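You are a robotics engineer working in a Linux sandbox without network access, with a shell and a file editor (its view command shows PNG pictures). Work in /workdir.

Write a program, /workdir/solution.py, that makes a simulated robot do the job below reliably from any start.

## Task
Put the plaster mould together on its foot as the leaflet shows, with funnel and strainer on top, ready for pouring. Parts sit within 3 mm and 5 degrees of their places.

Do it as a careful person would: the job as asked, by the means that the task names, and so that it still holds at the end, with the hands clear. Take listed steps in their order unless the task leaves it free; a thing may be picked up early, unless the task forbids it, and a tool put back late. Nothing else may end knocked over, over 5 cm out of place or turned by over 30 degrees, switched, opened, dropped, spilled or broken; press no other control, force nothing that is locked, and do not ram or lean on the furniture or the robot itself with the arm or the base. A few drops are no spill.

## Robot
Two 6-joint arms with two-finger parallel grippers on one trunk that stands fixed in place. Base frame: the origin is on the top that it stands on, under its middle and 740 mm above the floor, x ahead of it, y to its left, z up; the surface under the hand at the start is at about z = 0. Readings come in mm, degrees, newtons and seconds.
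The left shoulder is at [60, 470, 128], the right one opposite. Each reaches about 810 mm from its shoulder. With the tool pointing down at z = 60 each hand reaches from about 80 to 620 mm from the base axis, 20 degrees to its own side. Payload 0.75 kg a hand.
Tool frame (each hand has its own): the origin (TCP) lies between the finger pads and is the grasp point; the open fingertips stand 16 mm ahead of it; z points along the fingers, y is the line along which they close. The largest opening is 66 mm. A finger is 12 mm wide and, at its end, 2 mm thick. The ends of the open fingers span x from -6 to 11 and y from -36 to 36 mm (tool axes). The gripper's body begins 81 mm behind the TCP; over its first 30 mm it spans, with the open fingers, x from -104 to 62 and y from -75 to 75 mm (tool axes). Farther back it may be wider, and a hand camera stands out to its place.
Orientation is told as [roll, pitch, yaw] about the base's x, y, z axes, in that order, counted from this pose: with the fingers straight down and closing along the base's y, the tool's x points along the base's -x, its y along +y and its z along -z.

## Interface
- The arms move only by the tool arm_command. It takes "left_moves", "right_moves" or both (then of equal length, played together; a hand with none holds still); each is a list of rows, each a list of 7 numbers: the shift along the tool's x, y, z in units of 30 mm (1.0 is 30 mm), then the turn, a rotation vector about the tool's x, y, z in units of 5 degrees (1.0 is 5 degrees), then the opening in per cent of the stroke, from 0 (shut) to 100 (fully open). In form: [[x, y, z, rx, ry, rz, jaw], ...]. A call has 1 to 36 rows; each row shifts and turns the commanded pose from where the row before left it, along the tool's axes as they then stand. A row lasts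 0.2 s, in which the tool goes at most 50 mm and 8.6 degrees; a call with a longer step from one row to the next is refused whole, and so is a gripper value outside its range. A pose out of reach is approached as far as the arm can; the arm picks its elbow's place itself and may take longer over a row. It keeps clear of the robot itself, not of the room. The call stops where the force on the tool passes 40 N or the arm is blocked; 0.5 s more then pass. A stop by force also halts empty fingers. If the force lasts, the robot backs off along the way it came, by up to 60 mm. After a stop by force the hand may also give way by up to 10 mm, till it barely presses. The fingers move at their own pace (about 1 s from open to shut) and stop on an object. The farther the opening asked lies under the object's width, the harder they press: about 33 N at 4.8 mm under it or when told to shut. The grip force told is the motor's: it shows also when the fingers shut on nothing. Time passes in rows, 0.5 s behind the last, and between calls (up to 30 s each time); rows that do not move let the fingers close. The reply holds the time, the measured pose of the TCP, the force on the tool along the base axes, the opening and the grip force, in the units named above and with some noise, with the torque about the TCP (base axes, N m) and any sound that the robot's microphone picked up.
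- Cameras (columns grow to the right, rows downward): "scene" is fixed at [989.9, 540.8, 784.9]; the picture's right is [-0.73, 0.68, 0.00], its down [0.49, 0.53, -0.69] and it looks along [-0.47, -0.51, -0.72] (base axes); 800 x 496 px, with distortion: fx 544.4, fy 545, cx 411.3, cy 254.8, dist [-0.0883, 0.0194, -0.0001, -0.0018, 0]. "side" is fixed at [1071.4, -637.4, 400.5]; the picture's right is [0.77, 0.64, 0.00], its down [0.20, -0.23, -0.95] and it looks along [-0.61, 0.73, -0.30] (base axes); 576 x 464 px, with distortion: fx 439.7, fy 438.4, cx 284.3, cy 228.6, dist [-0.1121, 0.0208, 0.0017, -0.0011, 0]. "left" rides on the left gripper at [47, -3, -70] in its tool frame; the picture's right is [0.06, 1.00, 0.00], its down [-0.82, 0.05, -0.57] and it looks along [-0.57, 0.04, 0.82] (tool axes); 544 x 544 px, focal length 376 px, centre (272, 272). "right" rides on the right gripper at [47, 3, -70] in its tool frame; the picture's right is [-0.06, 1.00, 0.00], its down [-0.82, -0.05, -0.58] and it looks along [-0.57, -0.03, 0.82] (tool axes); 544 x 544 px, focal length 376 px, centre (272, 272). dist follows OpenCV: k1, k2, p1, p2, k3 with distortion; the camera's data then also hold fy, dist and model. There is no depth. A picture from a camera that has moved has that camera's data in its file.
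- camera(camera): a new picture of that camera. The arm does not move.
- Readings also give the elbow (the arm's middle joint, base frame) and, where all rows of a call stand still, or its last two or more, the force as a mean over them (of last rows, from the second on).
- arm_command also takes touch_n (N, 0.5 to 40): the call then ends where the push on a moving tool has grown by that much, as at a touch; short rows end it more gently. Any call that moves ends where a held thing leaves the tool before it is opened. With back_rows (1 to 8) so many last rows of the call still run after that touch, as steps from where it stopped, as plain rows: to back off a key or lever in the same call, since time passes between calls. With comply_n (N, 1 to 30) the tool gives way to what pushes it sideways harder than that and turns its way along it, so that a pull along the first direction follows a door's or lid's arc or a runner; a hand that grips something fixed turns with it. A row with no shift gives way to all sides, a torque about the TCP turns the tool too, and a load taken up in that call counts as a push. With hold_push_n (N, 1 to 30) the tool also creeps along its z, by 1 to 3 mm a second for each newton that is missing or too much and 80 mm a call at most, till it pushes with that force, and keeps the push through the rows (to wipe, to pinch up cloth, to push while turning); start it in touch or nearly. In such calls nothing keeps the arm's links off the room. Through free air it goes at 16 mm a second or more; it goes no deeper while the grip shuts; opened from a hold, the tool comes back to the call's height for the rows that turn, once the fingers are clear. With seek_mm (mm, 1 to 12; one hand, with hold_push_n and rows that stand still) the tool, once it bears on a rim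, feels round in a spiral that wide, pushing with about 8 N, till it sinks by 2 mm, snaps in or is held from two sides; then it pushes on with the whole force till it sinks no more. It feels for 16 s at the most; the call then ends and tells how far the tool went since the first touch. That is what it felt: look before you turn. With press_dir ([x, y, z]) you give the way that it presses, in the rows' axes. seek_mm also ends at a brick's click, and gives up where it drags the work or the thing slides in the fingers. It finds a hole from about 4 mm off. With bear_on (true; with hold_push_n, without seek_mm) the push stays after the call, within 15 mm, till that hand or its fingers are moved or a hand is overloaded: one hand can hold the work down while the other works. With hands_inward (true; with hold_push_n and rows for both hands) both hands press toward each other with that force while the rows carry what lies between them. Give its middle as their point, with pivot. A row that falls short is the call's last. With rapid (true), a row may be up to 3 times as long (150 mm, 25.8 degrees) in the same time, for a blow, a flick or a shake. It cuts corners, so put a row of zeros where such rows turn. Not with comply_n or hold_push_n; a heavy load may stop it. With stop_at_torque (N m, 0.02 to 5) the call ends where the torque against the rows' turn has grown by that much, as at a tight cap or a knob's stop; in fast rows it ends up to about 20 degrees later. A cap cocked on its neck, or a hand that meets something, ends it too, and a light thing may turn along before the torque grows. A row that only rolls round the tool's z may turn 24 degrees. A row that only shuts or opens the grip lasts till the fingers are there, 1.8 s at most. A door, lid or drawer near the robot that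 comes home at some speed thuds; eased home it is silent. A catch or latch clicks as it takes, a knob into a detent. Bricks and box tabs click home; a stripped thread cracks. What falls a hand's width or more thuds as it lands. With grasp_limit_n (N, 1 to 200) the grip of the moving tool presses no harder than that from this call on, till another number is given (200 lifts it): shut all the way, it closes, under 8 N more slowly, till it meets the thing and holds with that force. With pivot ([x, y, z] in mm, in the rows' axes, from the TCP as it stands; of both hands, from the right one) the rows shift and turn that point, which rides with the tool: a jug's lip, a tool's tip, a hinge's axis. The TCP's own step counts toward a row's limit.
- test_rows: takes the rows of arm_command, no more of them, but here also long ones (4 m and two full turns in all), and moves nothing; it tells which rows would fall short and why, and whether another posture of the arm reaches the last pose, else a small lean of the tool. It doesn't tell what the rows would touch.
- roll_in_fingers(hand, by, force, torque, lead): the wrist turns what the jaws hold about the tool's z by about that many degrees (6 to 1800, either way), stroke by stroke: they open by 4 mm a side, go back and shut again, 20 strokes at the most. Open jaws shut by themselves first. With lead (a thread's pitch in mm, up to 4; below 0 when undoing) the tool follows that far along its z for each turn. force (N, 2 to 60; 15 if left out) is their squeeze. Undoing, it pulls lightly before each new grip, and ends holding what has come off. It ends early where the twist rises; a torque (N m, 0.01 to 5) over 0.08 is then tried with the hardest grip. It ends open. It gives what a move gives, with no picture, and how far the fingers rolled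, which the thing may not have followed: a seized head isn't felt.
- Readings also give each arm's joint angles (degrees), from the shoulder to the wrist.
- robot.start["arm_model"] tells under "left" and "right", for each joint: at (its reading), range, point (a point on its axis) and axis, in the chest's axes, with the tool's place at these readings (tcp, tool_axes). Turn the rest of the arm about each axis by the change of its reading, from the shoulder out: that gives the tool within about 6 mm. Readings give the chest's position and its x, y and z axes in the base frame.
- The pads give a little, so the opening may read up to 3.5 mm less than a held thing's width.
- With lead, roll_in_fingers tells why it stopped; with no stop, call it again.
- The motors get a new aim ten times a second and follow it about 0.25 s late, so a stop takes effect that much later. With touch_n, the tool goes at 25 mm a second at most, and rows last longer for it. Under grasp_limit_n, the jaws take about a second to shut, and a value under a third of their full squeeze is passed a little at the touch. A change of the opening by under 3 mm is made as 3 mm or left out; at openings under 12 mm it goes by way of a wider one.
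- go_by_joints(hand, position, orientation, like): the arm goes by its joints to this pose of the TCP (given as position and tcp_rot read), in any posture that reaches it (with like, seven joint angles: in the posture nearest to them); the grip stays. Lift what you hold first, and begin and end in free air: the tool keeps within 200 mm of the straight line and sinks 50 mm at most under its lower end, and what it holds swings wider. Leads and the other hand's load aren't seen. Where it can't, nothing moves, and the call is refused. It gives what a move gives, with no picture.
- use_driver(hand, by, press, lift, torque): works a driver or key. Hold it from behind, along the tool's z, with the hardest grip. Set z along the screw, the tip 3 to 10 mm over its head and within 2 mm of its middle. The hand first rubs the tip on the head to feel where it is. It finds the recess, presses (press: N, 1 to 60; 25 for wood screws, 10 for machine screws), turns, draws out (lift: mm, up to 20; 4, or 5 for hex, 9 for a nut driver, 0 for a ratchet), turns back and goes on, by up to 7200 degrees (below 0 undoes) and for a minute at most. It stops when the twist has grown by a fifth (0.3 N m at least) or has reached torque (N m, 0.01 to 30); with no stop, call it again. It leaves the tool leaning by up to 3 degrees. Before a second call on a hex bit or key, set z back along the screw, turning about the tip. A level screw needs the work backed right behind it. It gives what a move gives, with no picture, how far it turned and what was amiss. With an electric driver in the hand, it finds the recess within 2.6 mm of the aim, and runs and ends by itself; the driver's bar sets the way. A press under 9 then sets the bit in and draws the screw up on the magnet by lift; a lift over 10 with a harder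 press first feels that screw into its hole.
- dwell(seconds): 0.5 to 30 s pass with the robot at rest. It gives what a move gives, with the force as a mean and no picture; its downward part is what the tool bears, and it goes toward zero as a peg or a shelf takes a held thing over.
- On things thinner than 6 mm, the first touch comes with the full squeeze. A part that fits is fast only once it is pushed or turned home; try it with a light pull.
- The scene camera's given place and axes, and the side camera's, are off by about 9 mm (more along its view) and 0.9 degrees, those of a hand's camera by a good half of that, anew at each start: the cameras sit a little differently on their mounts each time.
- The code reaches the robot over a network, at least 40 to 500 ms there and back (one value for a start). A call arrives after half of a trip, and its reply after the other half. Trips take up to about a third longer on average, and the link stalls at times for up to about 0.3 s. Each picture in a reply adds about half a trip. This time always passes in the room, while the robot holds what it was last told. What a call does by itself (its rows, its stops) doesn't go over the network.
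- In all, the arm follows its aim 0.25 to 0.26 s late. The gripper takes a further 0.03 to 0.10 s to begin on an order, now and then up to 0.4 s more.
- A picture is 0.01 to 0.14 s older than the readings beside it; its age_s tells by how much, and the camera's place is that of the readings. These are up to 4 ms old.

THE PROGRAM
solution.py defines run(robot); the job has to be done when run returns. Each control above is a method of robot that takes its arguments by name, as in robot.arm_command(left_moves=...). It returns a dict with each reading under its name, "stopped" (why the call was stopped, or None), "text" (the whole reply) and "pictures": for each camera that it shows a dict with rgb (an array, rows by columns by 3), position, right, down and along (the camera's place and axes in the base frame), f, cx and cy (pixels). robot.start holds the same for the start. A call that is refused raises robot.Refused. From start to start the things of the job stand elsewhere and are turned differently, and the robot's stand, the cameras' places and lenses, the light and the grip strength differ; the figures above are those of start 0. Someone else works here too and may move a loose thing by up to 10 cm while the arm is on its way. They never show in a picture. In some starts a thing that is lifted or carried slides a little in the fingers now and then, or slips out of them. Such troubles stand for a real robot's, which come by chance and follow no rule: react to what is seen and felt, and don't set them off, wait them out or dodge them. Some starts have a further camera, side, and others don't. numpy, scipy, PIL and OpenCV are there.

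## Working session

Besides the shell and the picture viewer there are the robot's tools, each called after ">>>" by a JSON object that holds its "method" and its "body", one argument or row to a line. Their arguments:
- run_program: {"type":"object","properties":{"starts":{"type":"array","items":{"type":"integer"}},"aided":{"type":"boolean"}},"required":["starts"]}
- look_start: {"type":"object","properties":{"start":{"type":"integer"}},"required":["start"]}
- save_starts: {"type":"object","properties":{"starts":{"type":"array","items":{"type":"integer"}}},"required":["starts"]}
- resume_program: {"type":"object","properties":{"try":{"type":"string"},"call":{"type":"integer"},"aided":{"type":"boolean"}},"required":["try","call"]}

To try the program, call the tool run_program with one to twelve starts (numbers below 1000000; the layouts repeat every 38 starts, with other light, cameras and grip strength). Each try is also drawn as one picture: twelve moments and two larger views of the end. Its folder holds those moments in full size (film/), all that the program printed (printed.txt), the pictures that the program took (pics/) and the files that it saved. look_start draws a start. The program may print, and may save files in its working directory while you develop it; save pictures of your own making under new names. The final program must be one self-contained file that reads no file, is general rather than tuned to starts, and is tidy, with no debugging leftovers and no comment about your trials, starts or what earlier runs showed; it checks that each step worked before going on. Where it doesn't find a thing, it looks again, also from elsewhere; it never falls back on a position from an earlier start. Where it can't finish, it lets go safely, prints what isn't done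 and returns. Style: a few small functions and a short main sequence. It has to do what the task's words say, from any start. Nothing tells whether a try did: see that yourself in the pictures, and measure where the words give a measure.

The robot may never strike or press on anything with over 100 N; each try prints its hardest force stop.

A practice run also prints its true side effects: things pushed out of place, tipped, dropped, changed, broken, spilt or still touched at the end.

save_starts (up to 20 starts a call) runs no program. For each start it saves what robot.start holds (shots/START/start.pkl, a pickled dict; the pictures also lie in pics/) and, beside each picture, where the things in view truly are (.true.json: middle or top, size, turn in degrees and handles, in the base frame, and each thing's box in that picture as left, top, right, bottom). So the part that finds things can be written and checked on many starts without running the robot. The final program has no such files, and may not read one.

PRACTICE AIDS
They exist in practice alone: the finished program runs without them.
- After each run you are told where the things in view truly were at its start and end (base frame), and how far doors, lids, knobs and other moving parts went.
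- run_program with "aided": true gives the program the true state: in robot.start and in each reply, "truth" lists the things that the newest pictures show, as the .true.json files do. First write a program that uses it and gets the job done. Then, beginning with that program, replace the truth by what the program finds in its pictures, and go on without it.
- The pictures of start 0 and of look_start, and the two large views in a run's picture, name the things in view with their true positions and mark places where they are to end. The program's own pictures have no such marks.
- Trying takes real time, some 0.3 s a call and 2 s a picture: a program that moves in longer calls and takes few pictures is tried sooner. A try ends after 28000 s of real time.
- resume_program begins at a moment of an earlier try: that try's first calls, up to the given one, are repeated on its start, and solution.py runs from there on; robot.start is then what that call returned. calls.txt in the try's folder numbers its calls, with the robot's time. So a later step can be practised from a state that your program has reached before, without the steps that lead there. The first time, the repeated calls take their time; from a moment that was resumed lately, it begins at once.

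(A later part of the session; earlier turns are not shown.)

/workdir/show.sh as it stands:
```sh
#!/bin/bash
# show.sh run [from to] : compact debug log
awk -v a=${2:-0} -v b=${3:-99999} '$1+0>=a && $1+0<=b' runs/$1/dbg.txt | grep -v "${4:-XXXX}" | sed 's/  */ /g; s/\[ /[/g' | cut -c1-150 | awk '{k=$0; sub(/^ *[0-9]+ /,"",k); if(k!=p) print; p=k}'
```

View /workdir/v/a.png

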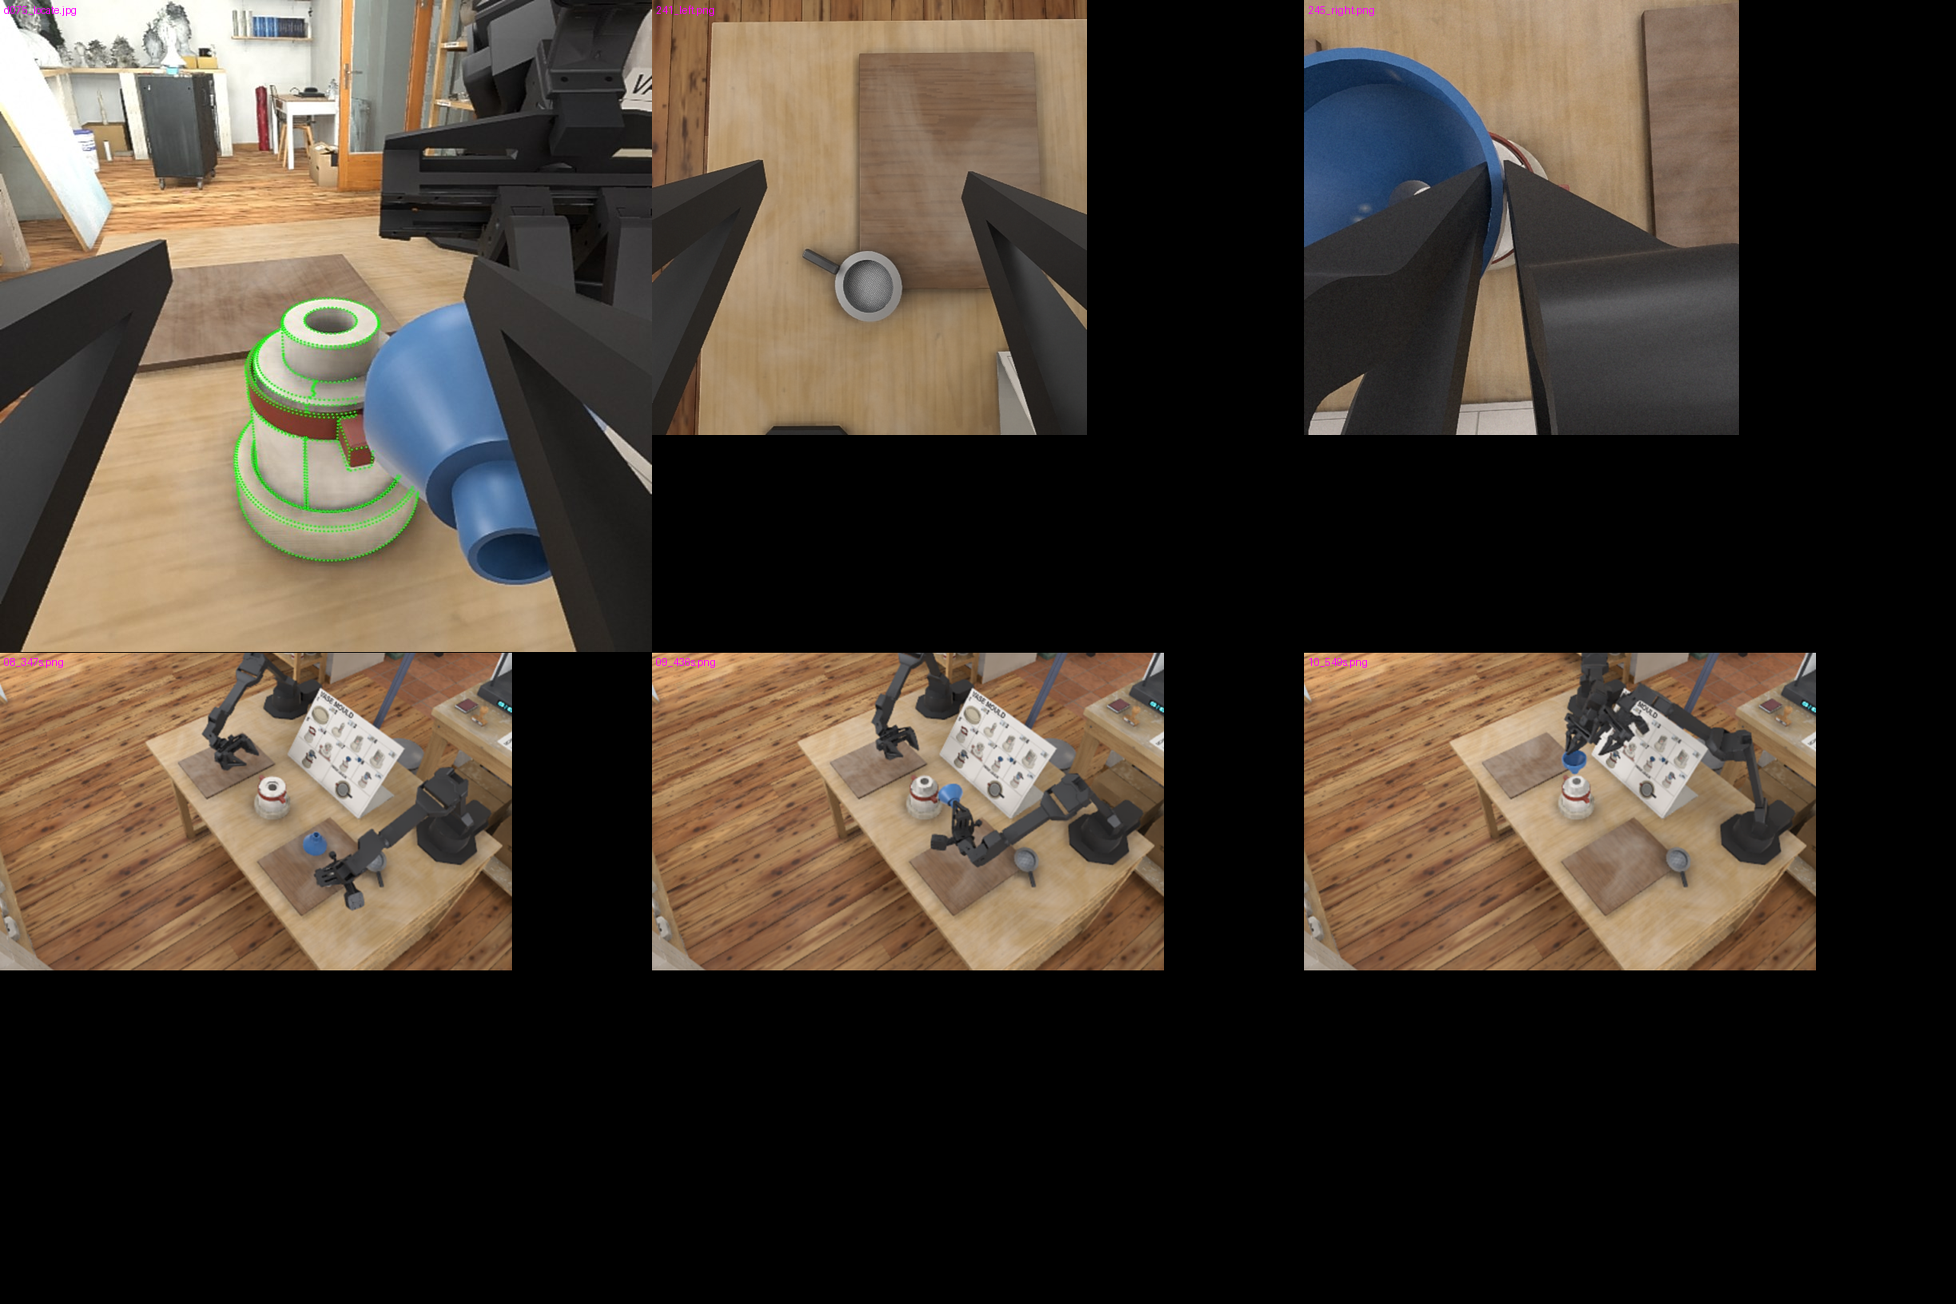

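```bash
cd /workdir; ./show.sh 016_start10 306 366 "survey\|TROUBLE\|jaw left\| 0.[0-9][0-9] est-true"; ./show.sh 016_start10 545 560; echo; ./show.sh 016_start16 0 999 "sight\|  at \|built\|locate\|survey\|est-true\|jaw" ;  ./show.sh 016_start31 0 999 "sight\|  at \|built\|locate\|survey\|est-true\|jaw"
```

```text
 306 PLAN wall seat right cost 1.49 grip az -29 lean 30 goal [477.6 -23.7 20. ] yaw 0.2 tilt 0.0 call 123
 310 sight 45 wall 0.77 moved [-1.3 -1.7 -1.3 -0.2 0. -0.6] est-true [-1.3 -0.7 -0.9] yaw 0.6 truetilt 0
 312 sight 46 wall 0.75 moved [-0.3 0.1 0.2 -0. -0.1 0.1] est-true [-1.6 -0.6 -0.7] yaw 0.7 truetilt 0
 315 sight 47 wall 0.71 moved [-0.2 0.2 0.2 0. 0. 0.1] est-true [-1.8 -0.5 -0.5] yaw 0.8 truetilt 0
 318 jaw right 0 -> 30.6
 318 STOPPED arm_command stopped in row 5 (right hand): the held thing left the tool; the commanded pose is now the measured one
 325 jaw right 0 -> 0.0
 327 jaw right 14 -> 14.1
 338 locate 48 right [0.3 0. 0.2 -1.3 -2.1 -1.2 -3.7 -10.9 -0.6] [0.7, 0.71, 0.83]
 338 PLAN wall seat right cost 1.64 grip az -29 lean 30 goal [477.6 -23.7 20. ] yaw 0.2 tilt 0.0 call 138
 349 sight 49 wall 0.78 moved [-1.8 2.9 -1.7 3.8 0.2 0.5] est-true [-0.7 -0.6 -0.9] yaw 0.3 truetilt 0
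 351 sight 50 wall 0.73 moved [-0.4 -0. 0.4 -0. -0. 0. ] est-true [-1.1 -0.6 -0.5] yaw 0.4 truetilt 0
 355 sight 51 wall 0.74 moved [-0.3 0.2 -0. 0.1 0. 0. ] est-true [-1.4 -0.4 -0.5] yaw 0.4 truetilt 0
 357 sight 52 wall 0.74 moved [0.1 0.2 0.1 -0. -0.1 0. ] est-true [-1.3 -0.3 -0.4] yaw 0.4 truetilt 0
 360 jaw right 0 -> 30.2
 362 sight 53 wall 0.76 moved [0.3 0.5 0.1 0.1 0.6 -1.1] est-true [-1.3 0.2 -0.6] yaw 0.2 truetilt 0
 362 PLAN wall seat right cost 0.00 grip az -29 lean 30 goal [477.6 -23.7 20. ] yaw 0.2 tilt 0.0 call 150
 366 locate 54 left [-1.2 0.1 0.1 4.5 -2.1 -0.6 -0.8 -18.9 0.1] [0.72, 0.8, 0.75]
 366 STOPPED arm_command stopped in row 8 (right hand): the held thing left the tool; the commanded pose is now the measured one
 547 sight 74 wall 0.73 moved [-0.3 0.1 -0.1 -0. -0. -0. ] est-true [-0.6 -0.3 -0.3] yaw 0.7 truetilt 0
 549 sight 75 wall 0.74 moved [-0.1 0.2 0.3 0. -0. 0.1] est-true [-0.7 -0.2 0.1] yaw 0.7 truetilt 0
 553 jaw right 0 -> 31.2
 555 sight 76 wall 0.77 moved [0.9 -0.1 -0.3 -0.7 0.7 0.6] est-true [-0.7 -0.9 -0.1] yaw 0.3 truetilt 1
 555 PLAN wall seat right cost 0.00 grip az -29 lean 30 goal [477.6 -23.7 20. ] yaw 0.2 tilt 0.0 call 244
 559 locate 77 left [-1.2 0.1 0.1 4.6 -2.1 -0.6 -0.9 -19.1 0.2] [0.67, 0.85, 0.75]
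 559 STOPPED arm_command stopped in row 5 (right hand): the held thing left the tool; the commanded pose is now the measured one

 61 PLAN wall seat right cost 0.56 grip az 10 lean 18 goal [470. -18.2 20. ] yaw 120.0 tilt 0.0 call 14
 90 PLAN wall seat right cost 0.17 grip az 10 lean 18 goal [470. -18.2 20. ] yaw 120.0 tilt 0.0 call 24
 146 PLAN wall seat right cost 0.85 grip az 18 lean 18 goal [470. -18.9 20. ] yaw -119.5 tilt 0.0 call 44
 169 PLAN wall seat right cost 0.00 grip az 18 lean 18 goal [470. -18.9 20. ] yaw -119.5 tilt 0.0 call 54
 201 PLAN wall table right cost 8.60 grip az -58 lean 48 goal [530.4 -120. 0. ] yaw 0.0 tilt 0.0 call 70
 240 STOPPED arm_command stopped in row 5 (right hand): the held thing left the tool; the commanded pose is now the measured one
 243 TROUBLE stopped in row 5 (right hand): the held thing left the tool call 89
 260 PLAN wall table right cost 8.65 grip az -58 lean 48 goal [530.4 -120. 0. ] yaw 0.0 tilt 0.0 call 95
 297 PLAN wall table right cost 3.21 grip az -58 lean 48 goal [531.4 -127.7 0. ] yaw 15.0 tilt 0.0 call 113
 330 PLAN wall seat right cost 1.63 grip az -39 lean 24 goal [470.6 -18.6 20. ] yaw 0.8 tilt 0.0 call 124
 344 PLAN wall seat right cost 0.18 grip az -39 lean 24 goal [470.6 -18.6 20. ] yaw 0.8 tilt 0.0 call 133
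 385 PLAN hoop seat left cost 0.36 grip az -0 lean 18 goal [470.2 -18.6 86.2] yaw 90.0 tilt 0.0 call 157
 416 PLAN hoop seat left cost 0.00 grip az -0 lean 18 goal [470.2 -18.6 86.2] yaw 90.0 tilt 0.0 call 169
 445 PLAN collar seat left cost 0.94 grip az 60 lean 24 goal [470.2 -18.6 103.5] yaw 90.0 tilt 0.0 call 182
 474 PLAN collar seat left cost 0.24 grip az 60 lean 24 goal [470.2 -18.6 103.5] yaw 90.0 tilt 0.0 call 196
 514 PLAN funnel air left cost 2.52 grip az 90 lean 180 goal [470. 71.4 230. ] yaw -110.0 tilt 90.0 call 214
 556 PLAN funnel air left cost 2.52 grip az 90 lean 180 goal [470. 71.4 230. ] yaw -110.0 tilt 90.0 call 226
 573 PLAN funnel seat right cost 0.95 grip az 101 lean 24 goal [470.2 -18.6 114. ] yaw 75.0 tilt 0.0 call 228
 603 PLAN funnel seat right cost 0.42 grip az 101 lean 24 goal [470.2 -18.6 114. ] yaw 75.0 tilt 0.0 call 242
 642 PLAN strainer seat left cost 1.12 grip az 0 lean 27 goal [470.2 -18.6 166.5] yaw 90.0 tilt 0.0 call 258
 663 PLAN strainer seat left cost 0.19 grip az 0 lean 27 goal [470.2 -18.6 166.5] yaw 90.0 tilt 0.0 call 268
 706 TROUBLE the strainer is not in its place call 285
 714 PLAN strainer seat left cost 1.69 grip az 0 lean 36 goal [470.2 -18.6 166.5] yaw 90.0 tilt 0.0 call 287
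 731 PLAN strainer seat left cost 0.00 grip az 0 lean 36 goal [470.2 -18.6 166.5] yaw 90.0 tilt 0.0 call 297
 780 END cpu 79 views 113
 64 PLAN wall seat right cost 0.48 grip az 10 lean 18 goal [462.1 -11.3 20. ] yaw 120.0 tilt 0.0 call 16
 93 PLAN wall seat right cost 0.00 grip az 10 lean 18 goal [462.1 -11.3 20. ] yaw 120.0 tilt 0.0 call 29
 148 PLAN wall seat right cost 0.85 grip az 18 lean 18 goal [462.1 -12. 20. ] yaw -119.9 tilt 0.0 call 50
 169 PLAN wall seat right cost 0.00 grip az 18 lean 18 goal [462.1 -12. 20. ] yaw -119.9 tilt 0.0 call 60
 202 PLAN wall table right cost 8.15 grip az 4 lean 31 goal [350.4 -120. 0. ] yaw 0.0 tilt 0.0 call 77
 239 PLAN wall table right cost 2.69 grip az 4 lean 31 goal [350.4 -120. 0. ] yaw 0.0 tilt 0.0 call 89
 272 PLAN wall seat right cost 1.12 grip az -26 lean 30 goal [462.7 -11.7 20. ] yaw 0.4 tilt 0.0 call 100
 295 PLAN wall seat right cost 0.00 grip az -26 lean 30 goal [462.7 -11.7 20. ] yaw 0.4 tilt 0.0 call 111
 327 PLAN hoop seat left cost 0.45 grip az -0 lean 18 goal [462.3 -11.7 86.2] yaw 90.0 tilt 0.0 call 127
 352 PLAN hoop seat left cost 0.00 grip az -0 lean 18 goal [462.3 -11.7 86.2] yaw 90.0 tilt 0.0 call 137
 379 PLAN collar seat left cost 0.68 grip az 150 lean 24 goal [462.3 -11.7 103.5] yaw 0.0 tilt 0.0 call 151
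 405 PLAN collar seat left cost 0.09 grip az 150 lean 24 goal [462.3 -11.7 103.5] yaw 0.0 tilt 0.0 call 162
 444 PLAN funnel air left cost 2.21 grip az 90 lean 180 goal [470. 78.3 230. ] yaw -110.0 tilt 90.0 call 178
 483 PLAN funnel air left cost 2.21 grip az 90 lean 180 goal [470. 78.3 230. ] yaw -110.0 tilt 90.0 call 189
 499 PLAN funnel seat right cost 0.65 grip az 101 lean 24 goal [462.3 -11.7 114. ] yaw 75.0 tilt 0.0 call 191
 527 PLAN funnel seat right cost 0.13 grip az 101 lean 24 goal [462.3 -11.7 114. ] yaw 75.0 tilt 0.0 call 205
 585 PLAN strainer seat left cost 1.07 grip az 0 lean 27 goal [462.3 -11.7 166.5] yaw 90.0 tilt 0.0 call 236
 607 PLAN strainer seat left cost 0.06 grip az 0 lean 27 goal [462.3 -11.7 166.5] yaw 90.0 tilt 0.0 call 248
 615 STOPPED arm_command stopped in row 17 (left hand): the held thing left the tool; the commanded pose is now the measured one
 621 TROUBLE stopped in row 17 (left hand): the held thing left the tool call 251
 651 PLAN strainer seat left cost 1.12 grip az 0 lean 27 goal [462.3 -11.7 166.5] yaw 90.0 tilt 0.0 call 260
 683 PLAN strainer seat left cost 0.63 grip az 0 lean 27 goal [462.3 -11.7 166.5] yaw 90.0 tilt 0.0 call 273
 743 END cpu 81 views 106
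```

```bash
cd /workdir && wc -l src/*.py && cat src/10_math.py src/20_shapes.py
```

```text
   86 src/10_math.py
  136 src/20_shapes.py
  252 src/30_vision.py
  117 src/35_find.py
  161 src/40_arm.py
  176 src/50_room.py
  152 src/55_grips.py
  132 src/60_look.py
  131 src/70_skills.py
  157 src/90_main.py
 1500 total
"""Puts the plaster vase mould together on its foot, in the order of its leaflet.

Parts are found by fitting their edges to pictures. One hand carries a part while the
other hand's camera watches and steers it into place. Units: mm, degrees, newtons.
"""
import copy
from collections import namedtuple

import cv2
import numpy as np
from scipy.linalg import block_diag
from scipy.spatial.transform import Rotation

# ---------------------------------------------------------------- poses

UP = np.array([0.0, 0.0, 1.0])
inv = np.linalg.inv
norm = np.linalg.norm


def shift(x=0.0, y=0.0, z=0.0):
    pose = np.eye(4)
    pose[:3, 3] = x, y, z
    return pose


def turn(axis, degrees):
    i, j = {"x": (1, 2), "y": (2, 0), "z": (0, 1)}[axis]
    pose = np.eye(4)
    pose[i, i] = pose[j, j] = np.cos(np.radians(degrees))
    pose[j, i] = np.sin(np.radians(degrees))
    pose[i, j] = -pose[j, i]
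    return pose


def make_pose(axes, position):
    pose = shift(*position)
    pose[:3, :3] = axes
    return pose


def rotation(vector):
    return cv2.Rodrigues(np.radians(np.asarray(vector, float)))[0]


def rotation_vector(axes):
    return Rotation.from_matrix(axes[:3, :3]).as_rotvec(degrees=True)


def apply(pose, points):
    return np.asarray(points, float) @ pose[:3, :3].T + pose[:3, 3]


def nudged(pose, step, pivot):
    """The pose shifted by step[:3] and turned about the pivot by the rotation vector step[3:]."""
    axes = rotation(step[3:])
    return make_pose(axes @ pose[:3, :3], axes @ (pose[:3, 3] - pivot) + pivot + step[:3])


def step_between(start, end, pivot):
    """The step with which nudged() turns start into end."""
    motion = end @ inv(start)
    return np.r_[apply(motion, pivot) - pivot, rotation_vector(motion)]


def doubt(*deviations):
    """The covariance of independent errors of these sizes."""
    return np.diag(np.square(deviations, dtype=float))


def unit(vector):
    return vector / (norm(vector, axis=-1, keepdims=True) + 1e-12)


def bearing(vector):
    return np.degrees(np.arctan2(vector[1], vector[0]))


def wrap(degrees, period=360):
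    return (degrees + period / 2) % period - period / 2


def tilt_of(pose):
    return np.degrees(np.arccos(np.clip(pose[2, 2], -1, 1)))


# ---------------------------------------------------------------- shapes of the parts

def line(start, end, spacing=2.5):
    """Points along an edge, each followed by the edge's direction."""
    start, end = np.array(start, float), np.array(end, float)
    count = max(1, round(norm(end - start) / spacing))
    points = start + (end - start) * (np.arange(count)[:, None] + 0.5) / count
    return np.hstack([points, np.tile(unit(end - start), (count, 1))])


def ring(radius, z, half_angle):
    count = round(np.radians(2 * half_angle) * radius / 2.5)
    angle = np.radians(half_angle) * ((2 * np.arange(count) + 1) / count - 1)
    cos, sin = np.cos(angle), np.sin(angle)
    return np.column_stack([radius * cos, radius * sin, z + 0 * cos, -sin, cos, 0 * cos])


def box_edges(low, high):
    corners = [np.where([k & 1, k & 2, k & 4], high, low) for k in range(8)]
    return [line(corners[k], corners[k | bit]) for k in range(8) for bit in (1, 2, 4) if not k & bit]


class Shape:
    """A turned part: its (radius, height) profile, the corners of it that show as rings, and
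    the stretches of it that show as an outline. Lugs and handles are boxes."""

    def __init__(self, name, colour, profile, rings, sides, boxes=(), lines=(), half_angle=180, spin=0, rests=(0,)):
        self.name, self.colour, self.half_angle, self.spin = name, colour, half_angle, spin
        self.profile, self.sides, self.boxes = np.array(profile, float), sides, np.array(boxes, float)
        self.fixed_edges = np.vstack([ring(*profile[i], half_angle) for i in rings] + list(lines)
                                     + [edge for box in boxes for edge in box_edges(*box)])
        rims = [ring(r, z, half_angle)[:, :3] for r, z in profile if r > 1]
        self.hull = np.vstack(rims + [self.fixed_edges[:, :3]])
        outline = np.vstack([line((*a, 0), (*b, 0))[:, :2] for a, b in zip(profile, profile[1:] + profile[:1])])
        self.skin = np.vstack([ring(r, z, half_angle)[:, :3] for r, z in outline if r > 1]
                              + [np.mgrid[[slice(a, b, 2) for a, b in zip(*box)]].reshape(3, -1).T for box in boxes])
        self.sparse = self.hull[np.unique(np.round(self.hull / 19), axis=0, return_index=True)[1]]
        self.middle = (self.hull.min(0) + self.hull.max(0)) / 2
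        self.radius = norm(self.hull - self.middle, axis=1).max()
        self.rests = [self.grounded(turn("y", angle)) for angle in rests]
        section = np.zeros((400, 300), np.uint8)
        cv2.fillPoly(section, [np.round((self.profile + [0, 2]) * 64).astype(np.int32)], 1, shift=4)
        self.depth = cv2.distanceTransform(section, cv2.DIST_L2, 3) / 4

    def grounded(self, pose):
        """The pose shifted so that the part touches the table, with its middle over the origin."""
        return shift(*-np.r_[apply(pose, self.middle)[:2], apply(pose, self.hull)[:, 2].min()]) @ pose

    def contains(self, points):
        x, y, z = np.moveaxis(points, -1, 0)
        radius = np.hypot(x, y)
        rows, columns = np.clip(z * 4 + 8.5, 0, 399).astype(int), np.minimum(radius * 4 + 0.5, 299).astype(int)
        inside = self.depth[rows, columns] > 0.45
        if self.half_angle < 180:
            key = np.maximum(0, 3.1 - 0.8 * abs(radius - KEY_RADIUS))
            inside &= 0.866 * x - 0.5 * abs(y) > 0.45 - np.sign(y) * key
        for low, high in self.boxes:
            inside |= ((points > low + 0.3) & (points < high - 0.3)).all(-1)
        return inside

    def edges(self, eye):
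        """The fixed edges, and the outline of the round faces as seen from the eye."""
        found = [self.fixed_edges]
        for i in self.sides:
            (r0, z0), (r1, z1) = self.profile[i], self.profile[i + 1]
            cos = (r0 - (r1 - r0) / (z1 - z0) * (z0 - eye[2])) / max(np.hypot(eye[0], eye[1]), 1e-6)
            for sign in (-1, 1) if abs(cos) < 1 else ():
                angle = wrap(bearing(eye) + sign * np.degrees(np.arccos(cos)))
                if abs(angle) < self.half_angle:
                    found.append(line(*apply(turn("z", angle), [(r0, 0, z0), (r1, 0, z1)])))
        return np.vstack(found)


KEY_RADIUS = 40.8
WALL_PROFILE = [(50.9, 0), (50.9, 66.2), (46.9, 66.2), (46.9, 88.1), (44.85, 90), (23.1, 90), (20.9, 88),
                (20.9, 83.1), (16.4, 83.1), (16.3, 76), (17.5, 70), (20.3, 62), (24.3, 55), (28.3, 48),
                (31, 42), (32.1, 36), (31.7, 30), (30.3, 22), (27.9, 15), (23.3, 7), (17.7, 0)]


def wall_face_edges(side, key_width):
    """The edges of one joint face of a wall: its groove (side -1) or its tongue (side 1)."""
    def at(radius, z, height=0.0):
        return apply(turn("z", 60 * side), (radius, height - 0.15 * side, z))

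    inner, outer = KEY_RADIUS - key_width, KEY_RADIUS + key_width
    outline = WALL_PROFILE[:4], [(inner, 90)] + WALL_PROFILE[5:] + [(inner, 0), (inner, 90)]
    edges = [line(at(*a), at(*b)) for chain in outline for a, b in zip(chain, chain[1:])]
    edges += [line(at(KEY_RADIUS, 0, 3.1), at(KEY_RADIUS, 90, 3.1)), line(at(outer, 0), at(outer, 66))]
    return edges + [line(at(r, z), at(KEY_RADIUS, z, 3.1)) for r in (inner, outer) for z in (0, 90)]


FOOT = Shape("foot", "pale", [(0, 0), (66, 0), (66, 28.3), (64.5, 30), (54.1, 30), (52, 28), (52, 20), (0, 20)],
             rings=[1, 2, 3, 4, 5, 6], sides=[1])
WALL = Shape("wall", "pale", WALL_PROFILE, rings=[0, 1, 2, 3, 4, 5, 8, 20], sides=[0, 2], half_angle=59.8,
             lines=wall_face_edges(-1, 4.2) + wall_face_edges(1, 3.8), spin=360, rests=(0, 90, -90))
HOOP = Shape("hoop", "red", [(48.3, 0), (50.8, 0), (50.8, 18), (48.4, 18)], rings=[0, 1, 2, 3], sides=[1], spin=180,
             boxes=[((50.5, -6.2, 1.5), (73, 6.2, 16.5)), ((-73, -6.2, 1.5), (-50.5, 6.2, 16.5))])
COLLAR = Shape("collar", "pale", [(14.2, 0), (19.5, 0), (20, 6.5), (29, 6.5), (29, 29.3), (28.4, 30.5),
                                   (15.6, 30.5), (14.2, 29)], rings=[0, 1, 3, 4, 5, 6], sides=[3], rests=(0, 90, 180))
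FUNNEL = Shape("funnel", "blue", [(9.7, 0), (12, 0), (13.4, 4.2), (13.4, 20.1), (21.1, 20.1), (41, 50), (41, 64),
                                  (38, 64), (38, 51), (18.5, 23), (9.7, 22)],
               rings=[0, 1, 3, 4, 5, 6, 7], sides=[1, 2, 4, 5], rests=(180, 59))
STRAINER = Shape("strainer", "pale", [(0, 0), (34.6, 0), (34.6, 11.5), (43, 11.5), (43, 13.9), (32.3, 13.9),
                                      (31.9, 1), (0, 1)], rings=[1, 3, 4, 5, 6], sides=[1], spin=360,
                 boxes=[((42.6, -5.9, 13.3), (91.7, 5.9, 21))], rests=(0, 175))


class Gripper:
    """The room that a gripper takes at some opening, in its tool frame."""
    middle, radius = np.array([0.0, 0.0, -70.0]), 150.0

    def __init__(self, width, margin):
        self.width, self.margin = width, margin

    def contains(self, points):
        x, y, z = np.moveaxis(points, -1, 0)
        back, out, margin = 16 - z, abs(y) - self.width / 2, self.margin
        finger = ((back > -margin) & (back < 100) & (out > -margin) & (out < np.minimum(2 + 0.45 * back, 34) + margin)
                  & (x > -1.4 - 0.36 * back - margin) & (x < np.minimum(8.7 + 0.21 * back, 22) + margin))
        knuckle = (z < -30) & (z > -85) & (out > -margin) & (out < 34 + margin) & (x > 0) & (x < 24 + margin)
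        body = (z < -78) & (abs(y) < np.where(z > -112, 70, 35)) & (abs(x + 5) < 35)
        return finger | knuckle | body


class Thing:
    """A shape at a pose. Its doubt, a covariance, tells by what step that pose may be off."""

    def __init__(self, shape, pose, doubt=None):
        self.shape, self.pose, self.doubt = shape, pose, doubt
        self.score, self.seen, self.step = 0.0, 0, None

    @property
    def pivot(self):
        return apply(self.pose, self.shape.middle)
```

```bash
cd /workdir && cat src/40_arm.py src/50_room.py
```

```text
# ---------------------------------------------------------------- the arms

UPPER_ARM, FOREARM, HAND_LENGTH, ELBOW_BEND = 305.94, 300.0, 199.8, 11.31
JOINT_RANGE = np.array([[-100, -75, 30, -165, 12, -168], [100, 66, 160, 165, 121, 168]])
FRICTION_LEAD = np.array([[-0.12, -1.3, -0.25, -0.2, -0.4, -0.05], [0.15, 0.35, 0.35, 0.05, -0.1, 0.1]])
MOST_TRIM = np.array([0.35, 1.2, 1.0, 0.8, 0.8, 0.8])
ARM_DOUBT = doubt(0.8, 0.8, 0.8, 3, 3, 2, 8, 8, 4)
MOUNT_DOUBT = doubt(1.2, 1.2, 1.2, 0.3, 0.3, 0.3)
CAMERA_MOUNTS = {"left": make_pose(rotation((-28.09, -26.45, 83.63)), (47.22, -2.81, -69.89)),
                 "right": make_pose(rotation((-26.89, -28.54, 90.22)), (47.47, 2.78, -69.43))}
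FULL_OPENING = 66.0
AS_READ = np.zeros(9)


class Trouble(Exception):
    """A step did not work."""


def euler(order, angles):
    flat = np.nan_to_num(angles).reshape(-1, len(order))
    return Rotation.from_euler(order, flat, degrees=True).as_matrix().reshape(*angles.shape[:-1], 3, 3)


def spread(start, end, count):
    """So many poses along the straight way from start to end, slow at both ends."""
    step = step_between(start, end, start[:3, 3])
    return np.array([nudged(start, share * step, start[:3, 3]) for share in eased(count)])


def eased(count):
    return np.sin(np.linspace(0, np.pi / 2, count + 1)[1:]) ** 2


class Hand:
    """One arm with its gripper and camera. Poses are true ones: the readings, corrected by the
    arm's error (six joint offsets and a shift of its base), which is learnt from the pictures."""

    def __init__(self, robot, side):
        self.robot, self.side, self.reading = robot, side, robot.start
        self.shoulder = np.add(robot.start["arm_model"][side]["point"][1], robot.start["chest position"])
        self.aim, self.trim, self.error, self.doubt = self.read_pose, np.zeros(6), AS_READ, ARM_DOUBT
        self.opening, self.load, self.grip, self.grasp = FULL_OPENING, None, None, None
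        self.last_view, self.other = View(robot.start["pictures"][side]), None
        self.mount = fit_mount(self.last_view, CAMERA_MOUNTS[side], self.width)[0]

    @property
    def width(self):
        return self.reading[self.side + "_width"]

    @property
    def read_pose(self):
        axes = euler("xyz", np.array(self.reading[self.side + "_tcp_rot"])) * [-1, 1, -1]
        return make_pose(axes, self.reading[self.side + "_position"])

    @property
    def posture(self):
        return self.joints(self.read_pose, AS_READ)

    @property
    def pose(self):
        return self.links(self.posture)[1]

    def joints(self, poses, error=None):
        """The joint readings for tool poses, NaN where they are out of reach."""
        error = self.error if error is None else error
        x, y, z = np.moveaxis(poses[..., :3, 3] - HAND_LENGTH * poses[..., :3, 2] - self.shoulder - error[6:], -1, 0)
        swivel, reach, slant = np.arctan2(y, x), np.sqrt(x * x + y * y + z * z), np.arctan2(np.hypot(x, y), z)
        with np.errstate(invalid="ignore"):
            upper = slant - np.arccos((UPPER_ARM ** 2 + reach ** 2 - FOREARM ** 2) / (2 * UPPER_ARM * reach))
            fore = slant + np.arccos((FOREARM ** 2 + reach ** 2 - UPPER_ARM ** 2) / (2 * FOREARM * reach))
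        x, y, z = np.moveaxis(poses[..., :3, :3], (-2, -1), (0, 1))
        x, y = x * np.cos(swivel) + y * np.sin(swivel), y * np.cos(swivel) - x * np.sin(swivel)
        x, z = x * np.cos(fore) - z * np.sin(fore), z * np.cos(fore) + x * np.sin(fore)
        angles = [swivel, upper, fore - upper, np.arctan2(y[2], x[2]), np.arccos(z[2].clip(-1, 1)), np.arctan2(z[1], -z[0])]
        return np.degrees(np.stack(angles, -1)) + [0, -ELBOW_BEND, ELBOW_BEND, 0, 0, 0] - error[:6]

    def links(self, joints, error=None):
        """The elbow's places and the tool's poses for joint readings."""
        error = self.error if error is None else error
        joints = joints + error[:6] + [0, ELBOW_BEND, -ELBOW_BEND, 0, 0, 0]
        upper = euler("ZY", joints[..., :2])
        fore, elbow = upper @ euler("Y", joints[..., 2:3]), self.shoulder + error[6:] + UPPER_ARM * upper[..., 2]
        poses = np.zeros((*joints.shape[:-1], 4, 4)) + np.eye(4)
        poses[..., :3, :3] = fore @ euler("ZYZ", joints[..., 3:])
        poses[..., :3, 3] = elbow + FOREARM * fore[..., 2] + HAND_LENGTH * poses[..., :3, 2]
        return elbow, poses

    def send(self, aims):
        """Commands these poses, one a row."""
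        steps = inv(np.array([self.aim, *aims[:-1]])) @ aims
        jaw = 100 * min(self.opening, FULL_OPENING) / FULL_OPENING
        rows = [[*(step[:3, 3] / 30).tolist(), *(rotation_vector(step) / 5).tolist(), float(jaw)] for step in steps]
        for first in range(0, len(rows), 36):
            self.reading = self.robot.arm_command(**{self.side + "_moves": rows[first:first + 36]})
            self.aim = self.read_pose if self.reading["stopped"] else aims[first:first + 36][-1]
            if self.load:
                self.load.pose = self.pose @ inv(self.grasp)
            if self.reading["stopped"]:
                raise Trouble(self.reading["stopped"].split(";")[0])

    def follow(self, path, free=True):
        """Goes through these postures, each command leading by what friction would hold back.
        What a move in free air falls short by is trimmed out of the next one."""
        if np.isnan(path).any():
            raise Trouble(f"the {self.side} arm cannot reach there")
        side, aims = np.full(6, 0.5), []
        for before, joints in zip([self.posture, *path], path):
            side = np.clip(side + (joints - before) / 0.2, 0, 1)
            aims.append(joints + self.trim + FRICTION_LEAD[0] * (1 - side) + FRICTION_LEAD[1] * side)
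        self.send(self.links(np.array(aims), AS_READ)[1])
        if free and norm((self.links(path[-1])[1] - self.pose)[:3, 3]) > 35:
            raise Trouble(f"the {self.side} arm falls short")
        self.trim = np.clip(self.trim + 0.4 * free * (path[-1] - self.posture).clip(-1, 1), -MOST_TRIM, MOST_TRIM)

    def swing(self, corners):
        """Goes by its joints through these postures."""
        path = [self.posture]
        for corner in corners:
            poses = self.links(np.linspace(path[-1], corner, 11))[1]
            steps = np.array([step_between(a, b, a[:3, 3]) for a, b in zip(poses, poses[1:])])
            count = int(10 * max(norm(steps[:, :3], axis=1).max() / 20, norm(steps[:, 3:], axis=1).max() / 4.5)) + 3
            path += list(path[-1] + (corner - path[-1]) * eased(count)[:, None])
        self.follow(np.array(path[1:]))

    def slide(self, goal, pace=10.0, free=True):
        """Goes straight to the goal, by about pace mm a row."""
        step = step_between(self.pose, goal, self.pose[:3, 3])
        count = int(max(norm(step[:3]) / pace, norm(step[3:]) / 3)) + 3
        self.follow(self.joints(spread(self.pose, goal, count)), free)

    def settle(self, goal, within=1.4):
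        """Goes to a goal in free air, and again if it fell short."""
        for _ in range(3):
            self.slide(goal)
            if norm((goal - self.pose)[:3, 3] * [1, 1, 0.45]) < within:
                break

    def set_opening(self, opening):
        self.opening = opening
        self.send(np.array([self.aim] * 7))

    def view(self):
        """A new picture, with the place of its camera as far as the arm's error is known."""
        view = View(self.robot.camera(camera=self.side)["pictures"][self.side])
        posture = self.joints(view.pose @ inv(CAMERA_MOUNTS[self.side]), AS_READ)
        view.pose = view.expected = self.links(posture)[1] @ self.mount
        view.slope = 10 * np.array([step_between(view.pose, self.links(posture, self.error + step)[1] @ self.mount, view.pivot)
                                    for step in np.eye(9) / 10]).T
        view.doubt = view.slope @ self.doubt @ view.slope.T + MOUNT_DOUBT
        view.blockers = [Thing(Gripper(self.width, 1.5), inv(self.mount)),
                         Thing(Gripper(self.other.width, 3), inv(view.pose) @ self.other.pose)]
        self.last_view = view
        return view

    def learn(self, view):
        """Corrects the arm's error by a view that was fitted to things of known pose."""
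        gain = self.doubt @ view.slope.T @ inv(view.doubt)
        self.error = self.error + gain @ step_between(view.expected, view.pose, view.expected[:3, 3])
        self.doubt = self.doubt - gain @ (view.doubt - view.doubt_left[:6, :6]) @ gain.T + 0.004 * ARM_DOUBT


# ---------------------------------------------------------------- keeping clear

BOARD_TOP = 10
HAND_BOXES = np.array([[(-104, -75, -135), (62, 75, -81)], [(30, -22, -95), (66, 22, -56)]], float)
HAND_CORNERS = np.array([np.where([k & 1, k & 2, k & 4], high, low) for low, high in HAND_BOXES for k in range(8)])


class Bench:
    """The two hands, the parts found so far, and those of them that are built into the mould."""

    def __init__(self, robot):
        self.robot, self.hands = robot, [Hand(robot, "left"), Hand(robot, "right")]
        self.hands[0].other, self.hands[1].other = self.hands[::-1]
        self.things, self.built, self.spots, self.middle, self.lost = [], [], [], 0.0, None
        self.setbacks, self.chance = 0, np.random.default_rng(0)

    @property
    def foot(self):
        return self.built[0]

    @property
    def loose(self):
        return [thing for thing in self.things if thing not in self.built + [hand.load for hand in self.hands]]

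    def forget(self, thing):
        """Drops a part that is no longer where it was thought to be, unless a hand has it."""
        if thing in self.loose:
            self.things.remove(thing)
            self.lost = thing.pivot

    def whims(self, count):
        """Small random costs, which grow with the setbacks, so that what failed is done another way."""
        return self.chance.random(count) * min(1.5, 0.4 * self.setbacks)

    def obstacles(self, hand, skip=()):
        """Points to keep clear of, each followed by the room to leave round it: the leaflet, the
        parts and, if a hand is given, the other arm."""
        groups = [roomy([(LEAFLET_FRONT - 0.52 * z, self.middle + y, z) for z in range(0, 271, 30)
                         for y in np.linspace(-LEAFLET_HALF_WIDTH, LEAFLET_HALF_WIDTH, 15)], 0)]
        groups += [roomy(apply(thing.pose, thing.shape.sparse), 0) for thing in self.things
                   if thing not in skip and not (hand and thing is hand.load)]
        return np.vstack(groups + ([arm_points(hand.other, hand.other.pose)] if hand else []))


def roomy(points, room):
    return np.insert(np.array(points, float), 3, room, axis=1)


def arm_points(hand, pose):
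    body = [(x, y, z) for x in np.linspace(-104, 62, 5) for y in np.linspace(-75, 75, 5) for z in (-81, -135)]
    body += [(x, y, z) for x in (-25, 25) for y in (-45, 45) for z in (-45, -190)] + [(55, 0, -56)]
    forearm = np.linspace(hand.links(hand.joints(pose))[0], apply(pose, (0, 0, -HAND_LENGTH)), 8)
    return np.vstack([roomy(apply(pose, body), 12), roomy(apply(pose, fingertips(hand.width)), 0), roomy(forearm, 60)])


def fingertips(opening):
    return np.array([(x, side * (opening / 2 + 2), 16) for x in (-1.4, 8.6) for side in (-1, 1)])


def box_gap(points, low, high):
    return np.maximum(low - points, points - high).max(-1)


def rod_gap(points, starts, ends):
    ways, offsets = (ends - starts)[:, None], points - starts[:, None]
    share = np.clip((offsets * ways).sum(-1) / (ways ** 2).sum(-1), 0, 1)
    return norm(offsets - share[..., None] * ways, axis=-1)


def clearance(hand, joints, opening, obstacles):
    """For each posture, how far the arm, its gripper and its load stay from obstacles and boards."""
    elbows, poses = hand.links(joints)
    wrists, points = poses[:, :3, 3] - HAND_LENGTH * poses[:, :3, 2], obstacles[:, :3]
    local = (points - poses[:, None, :3, 3]) @ poses[:, :3, :3]
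    x, back, out = local[..., 0], 16 - local[..., 2], abs(local[..., 1]) - np.reshape(opening, (-1, 1)) / 2
    gaps = [np.max([-back, back - 100, -out, out - 2 - 0.45 * back, -1.4 - 0.36 * back - x, x - 8.6 - 0.25 * back], 0),
            box_gap(local, (-45, -45, -230), (45, 45, -81)), rod_gap(points, elbows, wrists) - 45]
    gaps += [box_gap(local, *box) for box in HAND_BOXES]
    if hand.load:
        hull = hand.load.shape.hull
        gaps.append(box_gap(apply(hand.grasp, local), hull.min(0), hull.max(0)))
    lowest = np.minimum((poses[:, 2, :3] @ HAND_CORNERS.T).min(1) + poses[:, 2, 3], wrists[:, 2] - 45)
    return np.minimum((np.min(gaps, 0) - obstacles[:, 3]).min(1), lowest - BOARD_TOP + 4)


def joint_margin(joints):
    return np.nan_to_num(np.minimum(joints - JOINT_RANGE[0], JOINT_RANGE[1] - joints).min(-1), nan=-99)


def way_clearance(hand, corners, obstacles):
    """How far a way through these postures stays from everything, with more room asked in its middle."""
    counts = [int(abs(b - a).dot([1, 1, 0.8, 0.4, 0.4, 0.25]) / 3) + 2 for a, b in zip(corners, corners[1:])]
    joints = np.vstack([np.linspace(a, b, n) for a, b, n in zip(corners, corners[1:], counts)])
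    gaps, poses = clearance(hand, joints, max(hand.width, 1), obstacles), hand.links(joints)[1]
    low = apply(inv(hand.grasp), hand.load.shape.sparse) if hand.load else fingertips(hand.width)
    gaps = np.minimum(gaps, (poses[:, 2, :3] @ low.T).min(1) + poses[:, 2, 3] - BOARD_TOP + 4)
    from_ends = [gaps[end] - 3 + 0.12 * norm(poses[:, :3, 3] - poses[end, :3, 3], axis=1) for end in (0, -1)]
    return (gaps - np.minimum(np.minimum(*from_ends), 16)).min()


def ways(start, end, chance):
    """Ways from one posture to another, the plain ones first: straight, lifted, or roundabout."""
    lifts = [rise * np.array([0, -1 - fold, 2 * fold, 0, -fold, 0]) for rise in (4, 8, 13, 19, 27) for fold in (0, 0.8)]
    yield [start, end]
    for up in lifts:
        yield from ([start, start + up, end + up, end], [start, start + up, end], [start, end + up, end])
    for k in range(120):
        up = lifts[k % len(lifts)]
        yield [start, start + up, (start + end) / 2 + 1.5 * up + chance.normal(0, [18, 14, 14, 20, 20, 20]), end + up, end]


def travel(bench, hand, *goals):
    """Takes the hand to the first of the goals that a clear way leads to. The other hand makes
    room if it is in the way."""
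    other = hand.other
    for last_chance in (bool(other.load) or np.allclose(goals[0], home(hand)), True):
        obstacles = bench.obstacles(hand)
        for end in hand.joints(np.array(goals)):
            if last_chance or clearance(hand, end[None], hand.width, arm_points(other, other.pose))[0] > 10:
                for corners in ways(hand.posture, end, bench.chance):
                    if joint_margin(np.array(corners[1:])).min() > -5 and way_clearance(hand, corners, obstacles) >= 0:
                        return hand.swing(corners[1:])
        if last_chance:
            raise Trouble(f"no clear way for the {hand.side} arm")
        travel(bench, other, home(other))


def looking(hand, eye, target, roll=0, top=UP):
    """The tool pose with the camera at the eye and aimed at the target."""
    along = unit(np.subtract(target, eye))
    right = unit(np.cross(along, top))
    return make_pose(np.column_stack([right, np.cross(along, right), along]), eye) @ turn("z", roll) @ inv(hand.mount)


def overhead(hand, x, y):
    """The pose nearest to a place from which the camera looks down on it."""
    for back in range(0, 200, 25):
        eye = np.array([x - back, y + back * np.sign(hand.shoulder[1] - y), 410])
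        for roll in (0, 15, -15, 30, -30):
            pose = looking(hand, eye, (x + 30, y, 0), roll, top=(1, 0, 0))
            if joint_margin(hand.joints(pose)) > 3:
                return pose
    raise Trouble(f"the {hand.side} hand cannot look there")


def home(hand):
    return overhead(hand, 400, 0.8 * hand.shoulder[1])


def viewpoints(bench, hand, thing, tools):
    """The poses from which the hand's camera best sees a thing and the mould, while the other
    hand is at any of the tool poses."""
    centre = (thing.pivot + [*bench.foot.pivot[:2], thing.pivot[2] / 2]) / 2
    eyes = [apply(shift(*centre) @ turn("z", azimuth) @ turn("y", -rise), (distance, 0, 0))
            for azimuth in range(0, 360, 15) for rise, distance in ((22, 215), (35, 215), (48, 230), (30, 270))]
    poses = np.array([[looking(hand, eye, centre, roll) for roll in range(0, 360, 45)] for eye in eyes])
    joints = hand.joints(poses)
    obstacles = np.vstack([bench.obstacles(hand), roomy(apply(thing.pose, thing.shape.sparse), 25)]
                          + [arm_points(hand.other, tool) for tool in tools])
    ease = np.minimum(joint_margin(joints), 15) - 0.03 * abs(joints - hand.posture)[..., 3:].sum(-1)
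    reachable = joint_margin(joints) > 3
    reachable[reachable] = clearance(hand, joints[reachable], FULL_OPENING, obstacles) > 20
    ease[~reachable] = -np.inf
    view, options = copy.copy(hand.last_view), []
    for row in np.flatnonzero(reachable.any(1)):
        pose = poses[row, ease[row].argmax()]
        view.pose = pose @ hand.mount
        view.blockers = [Thing(Gripper(FULL_OPENING, 2), inv(hand.mount)), Thing(Gripper(35, 3), inv(view.pose) @ tools[0])]
        seen = [len(visible_edges(view, t, [thing, *bench.built], every=4)) for t in (thing, bench.foot)]
        merit = seen[0] * seen[1] ** 0.3 * (60 + ease[row].max()) / norm(eyes[row] - centre)
        options.append((merit / (1 + bench.whims(1)[0]), pose))
    if not options:
        raise Trouble(f"the {hand.side} hand has nowhere to look from")
    return [pose for _, pose in sorted(options, key=lambda option: -option[0])[:8]]
```

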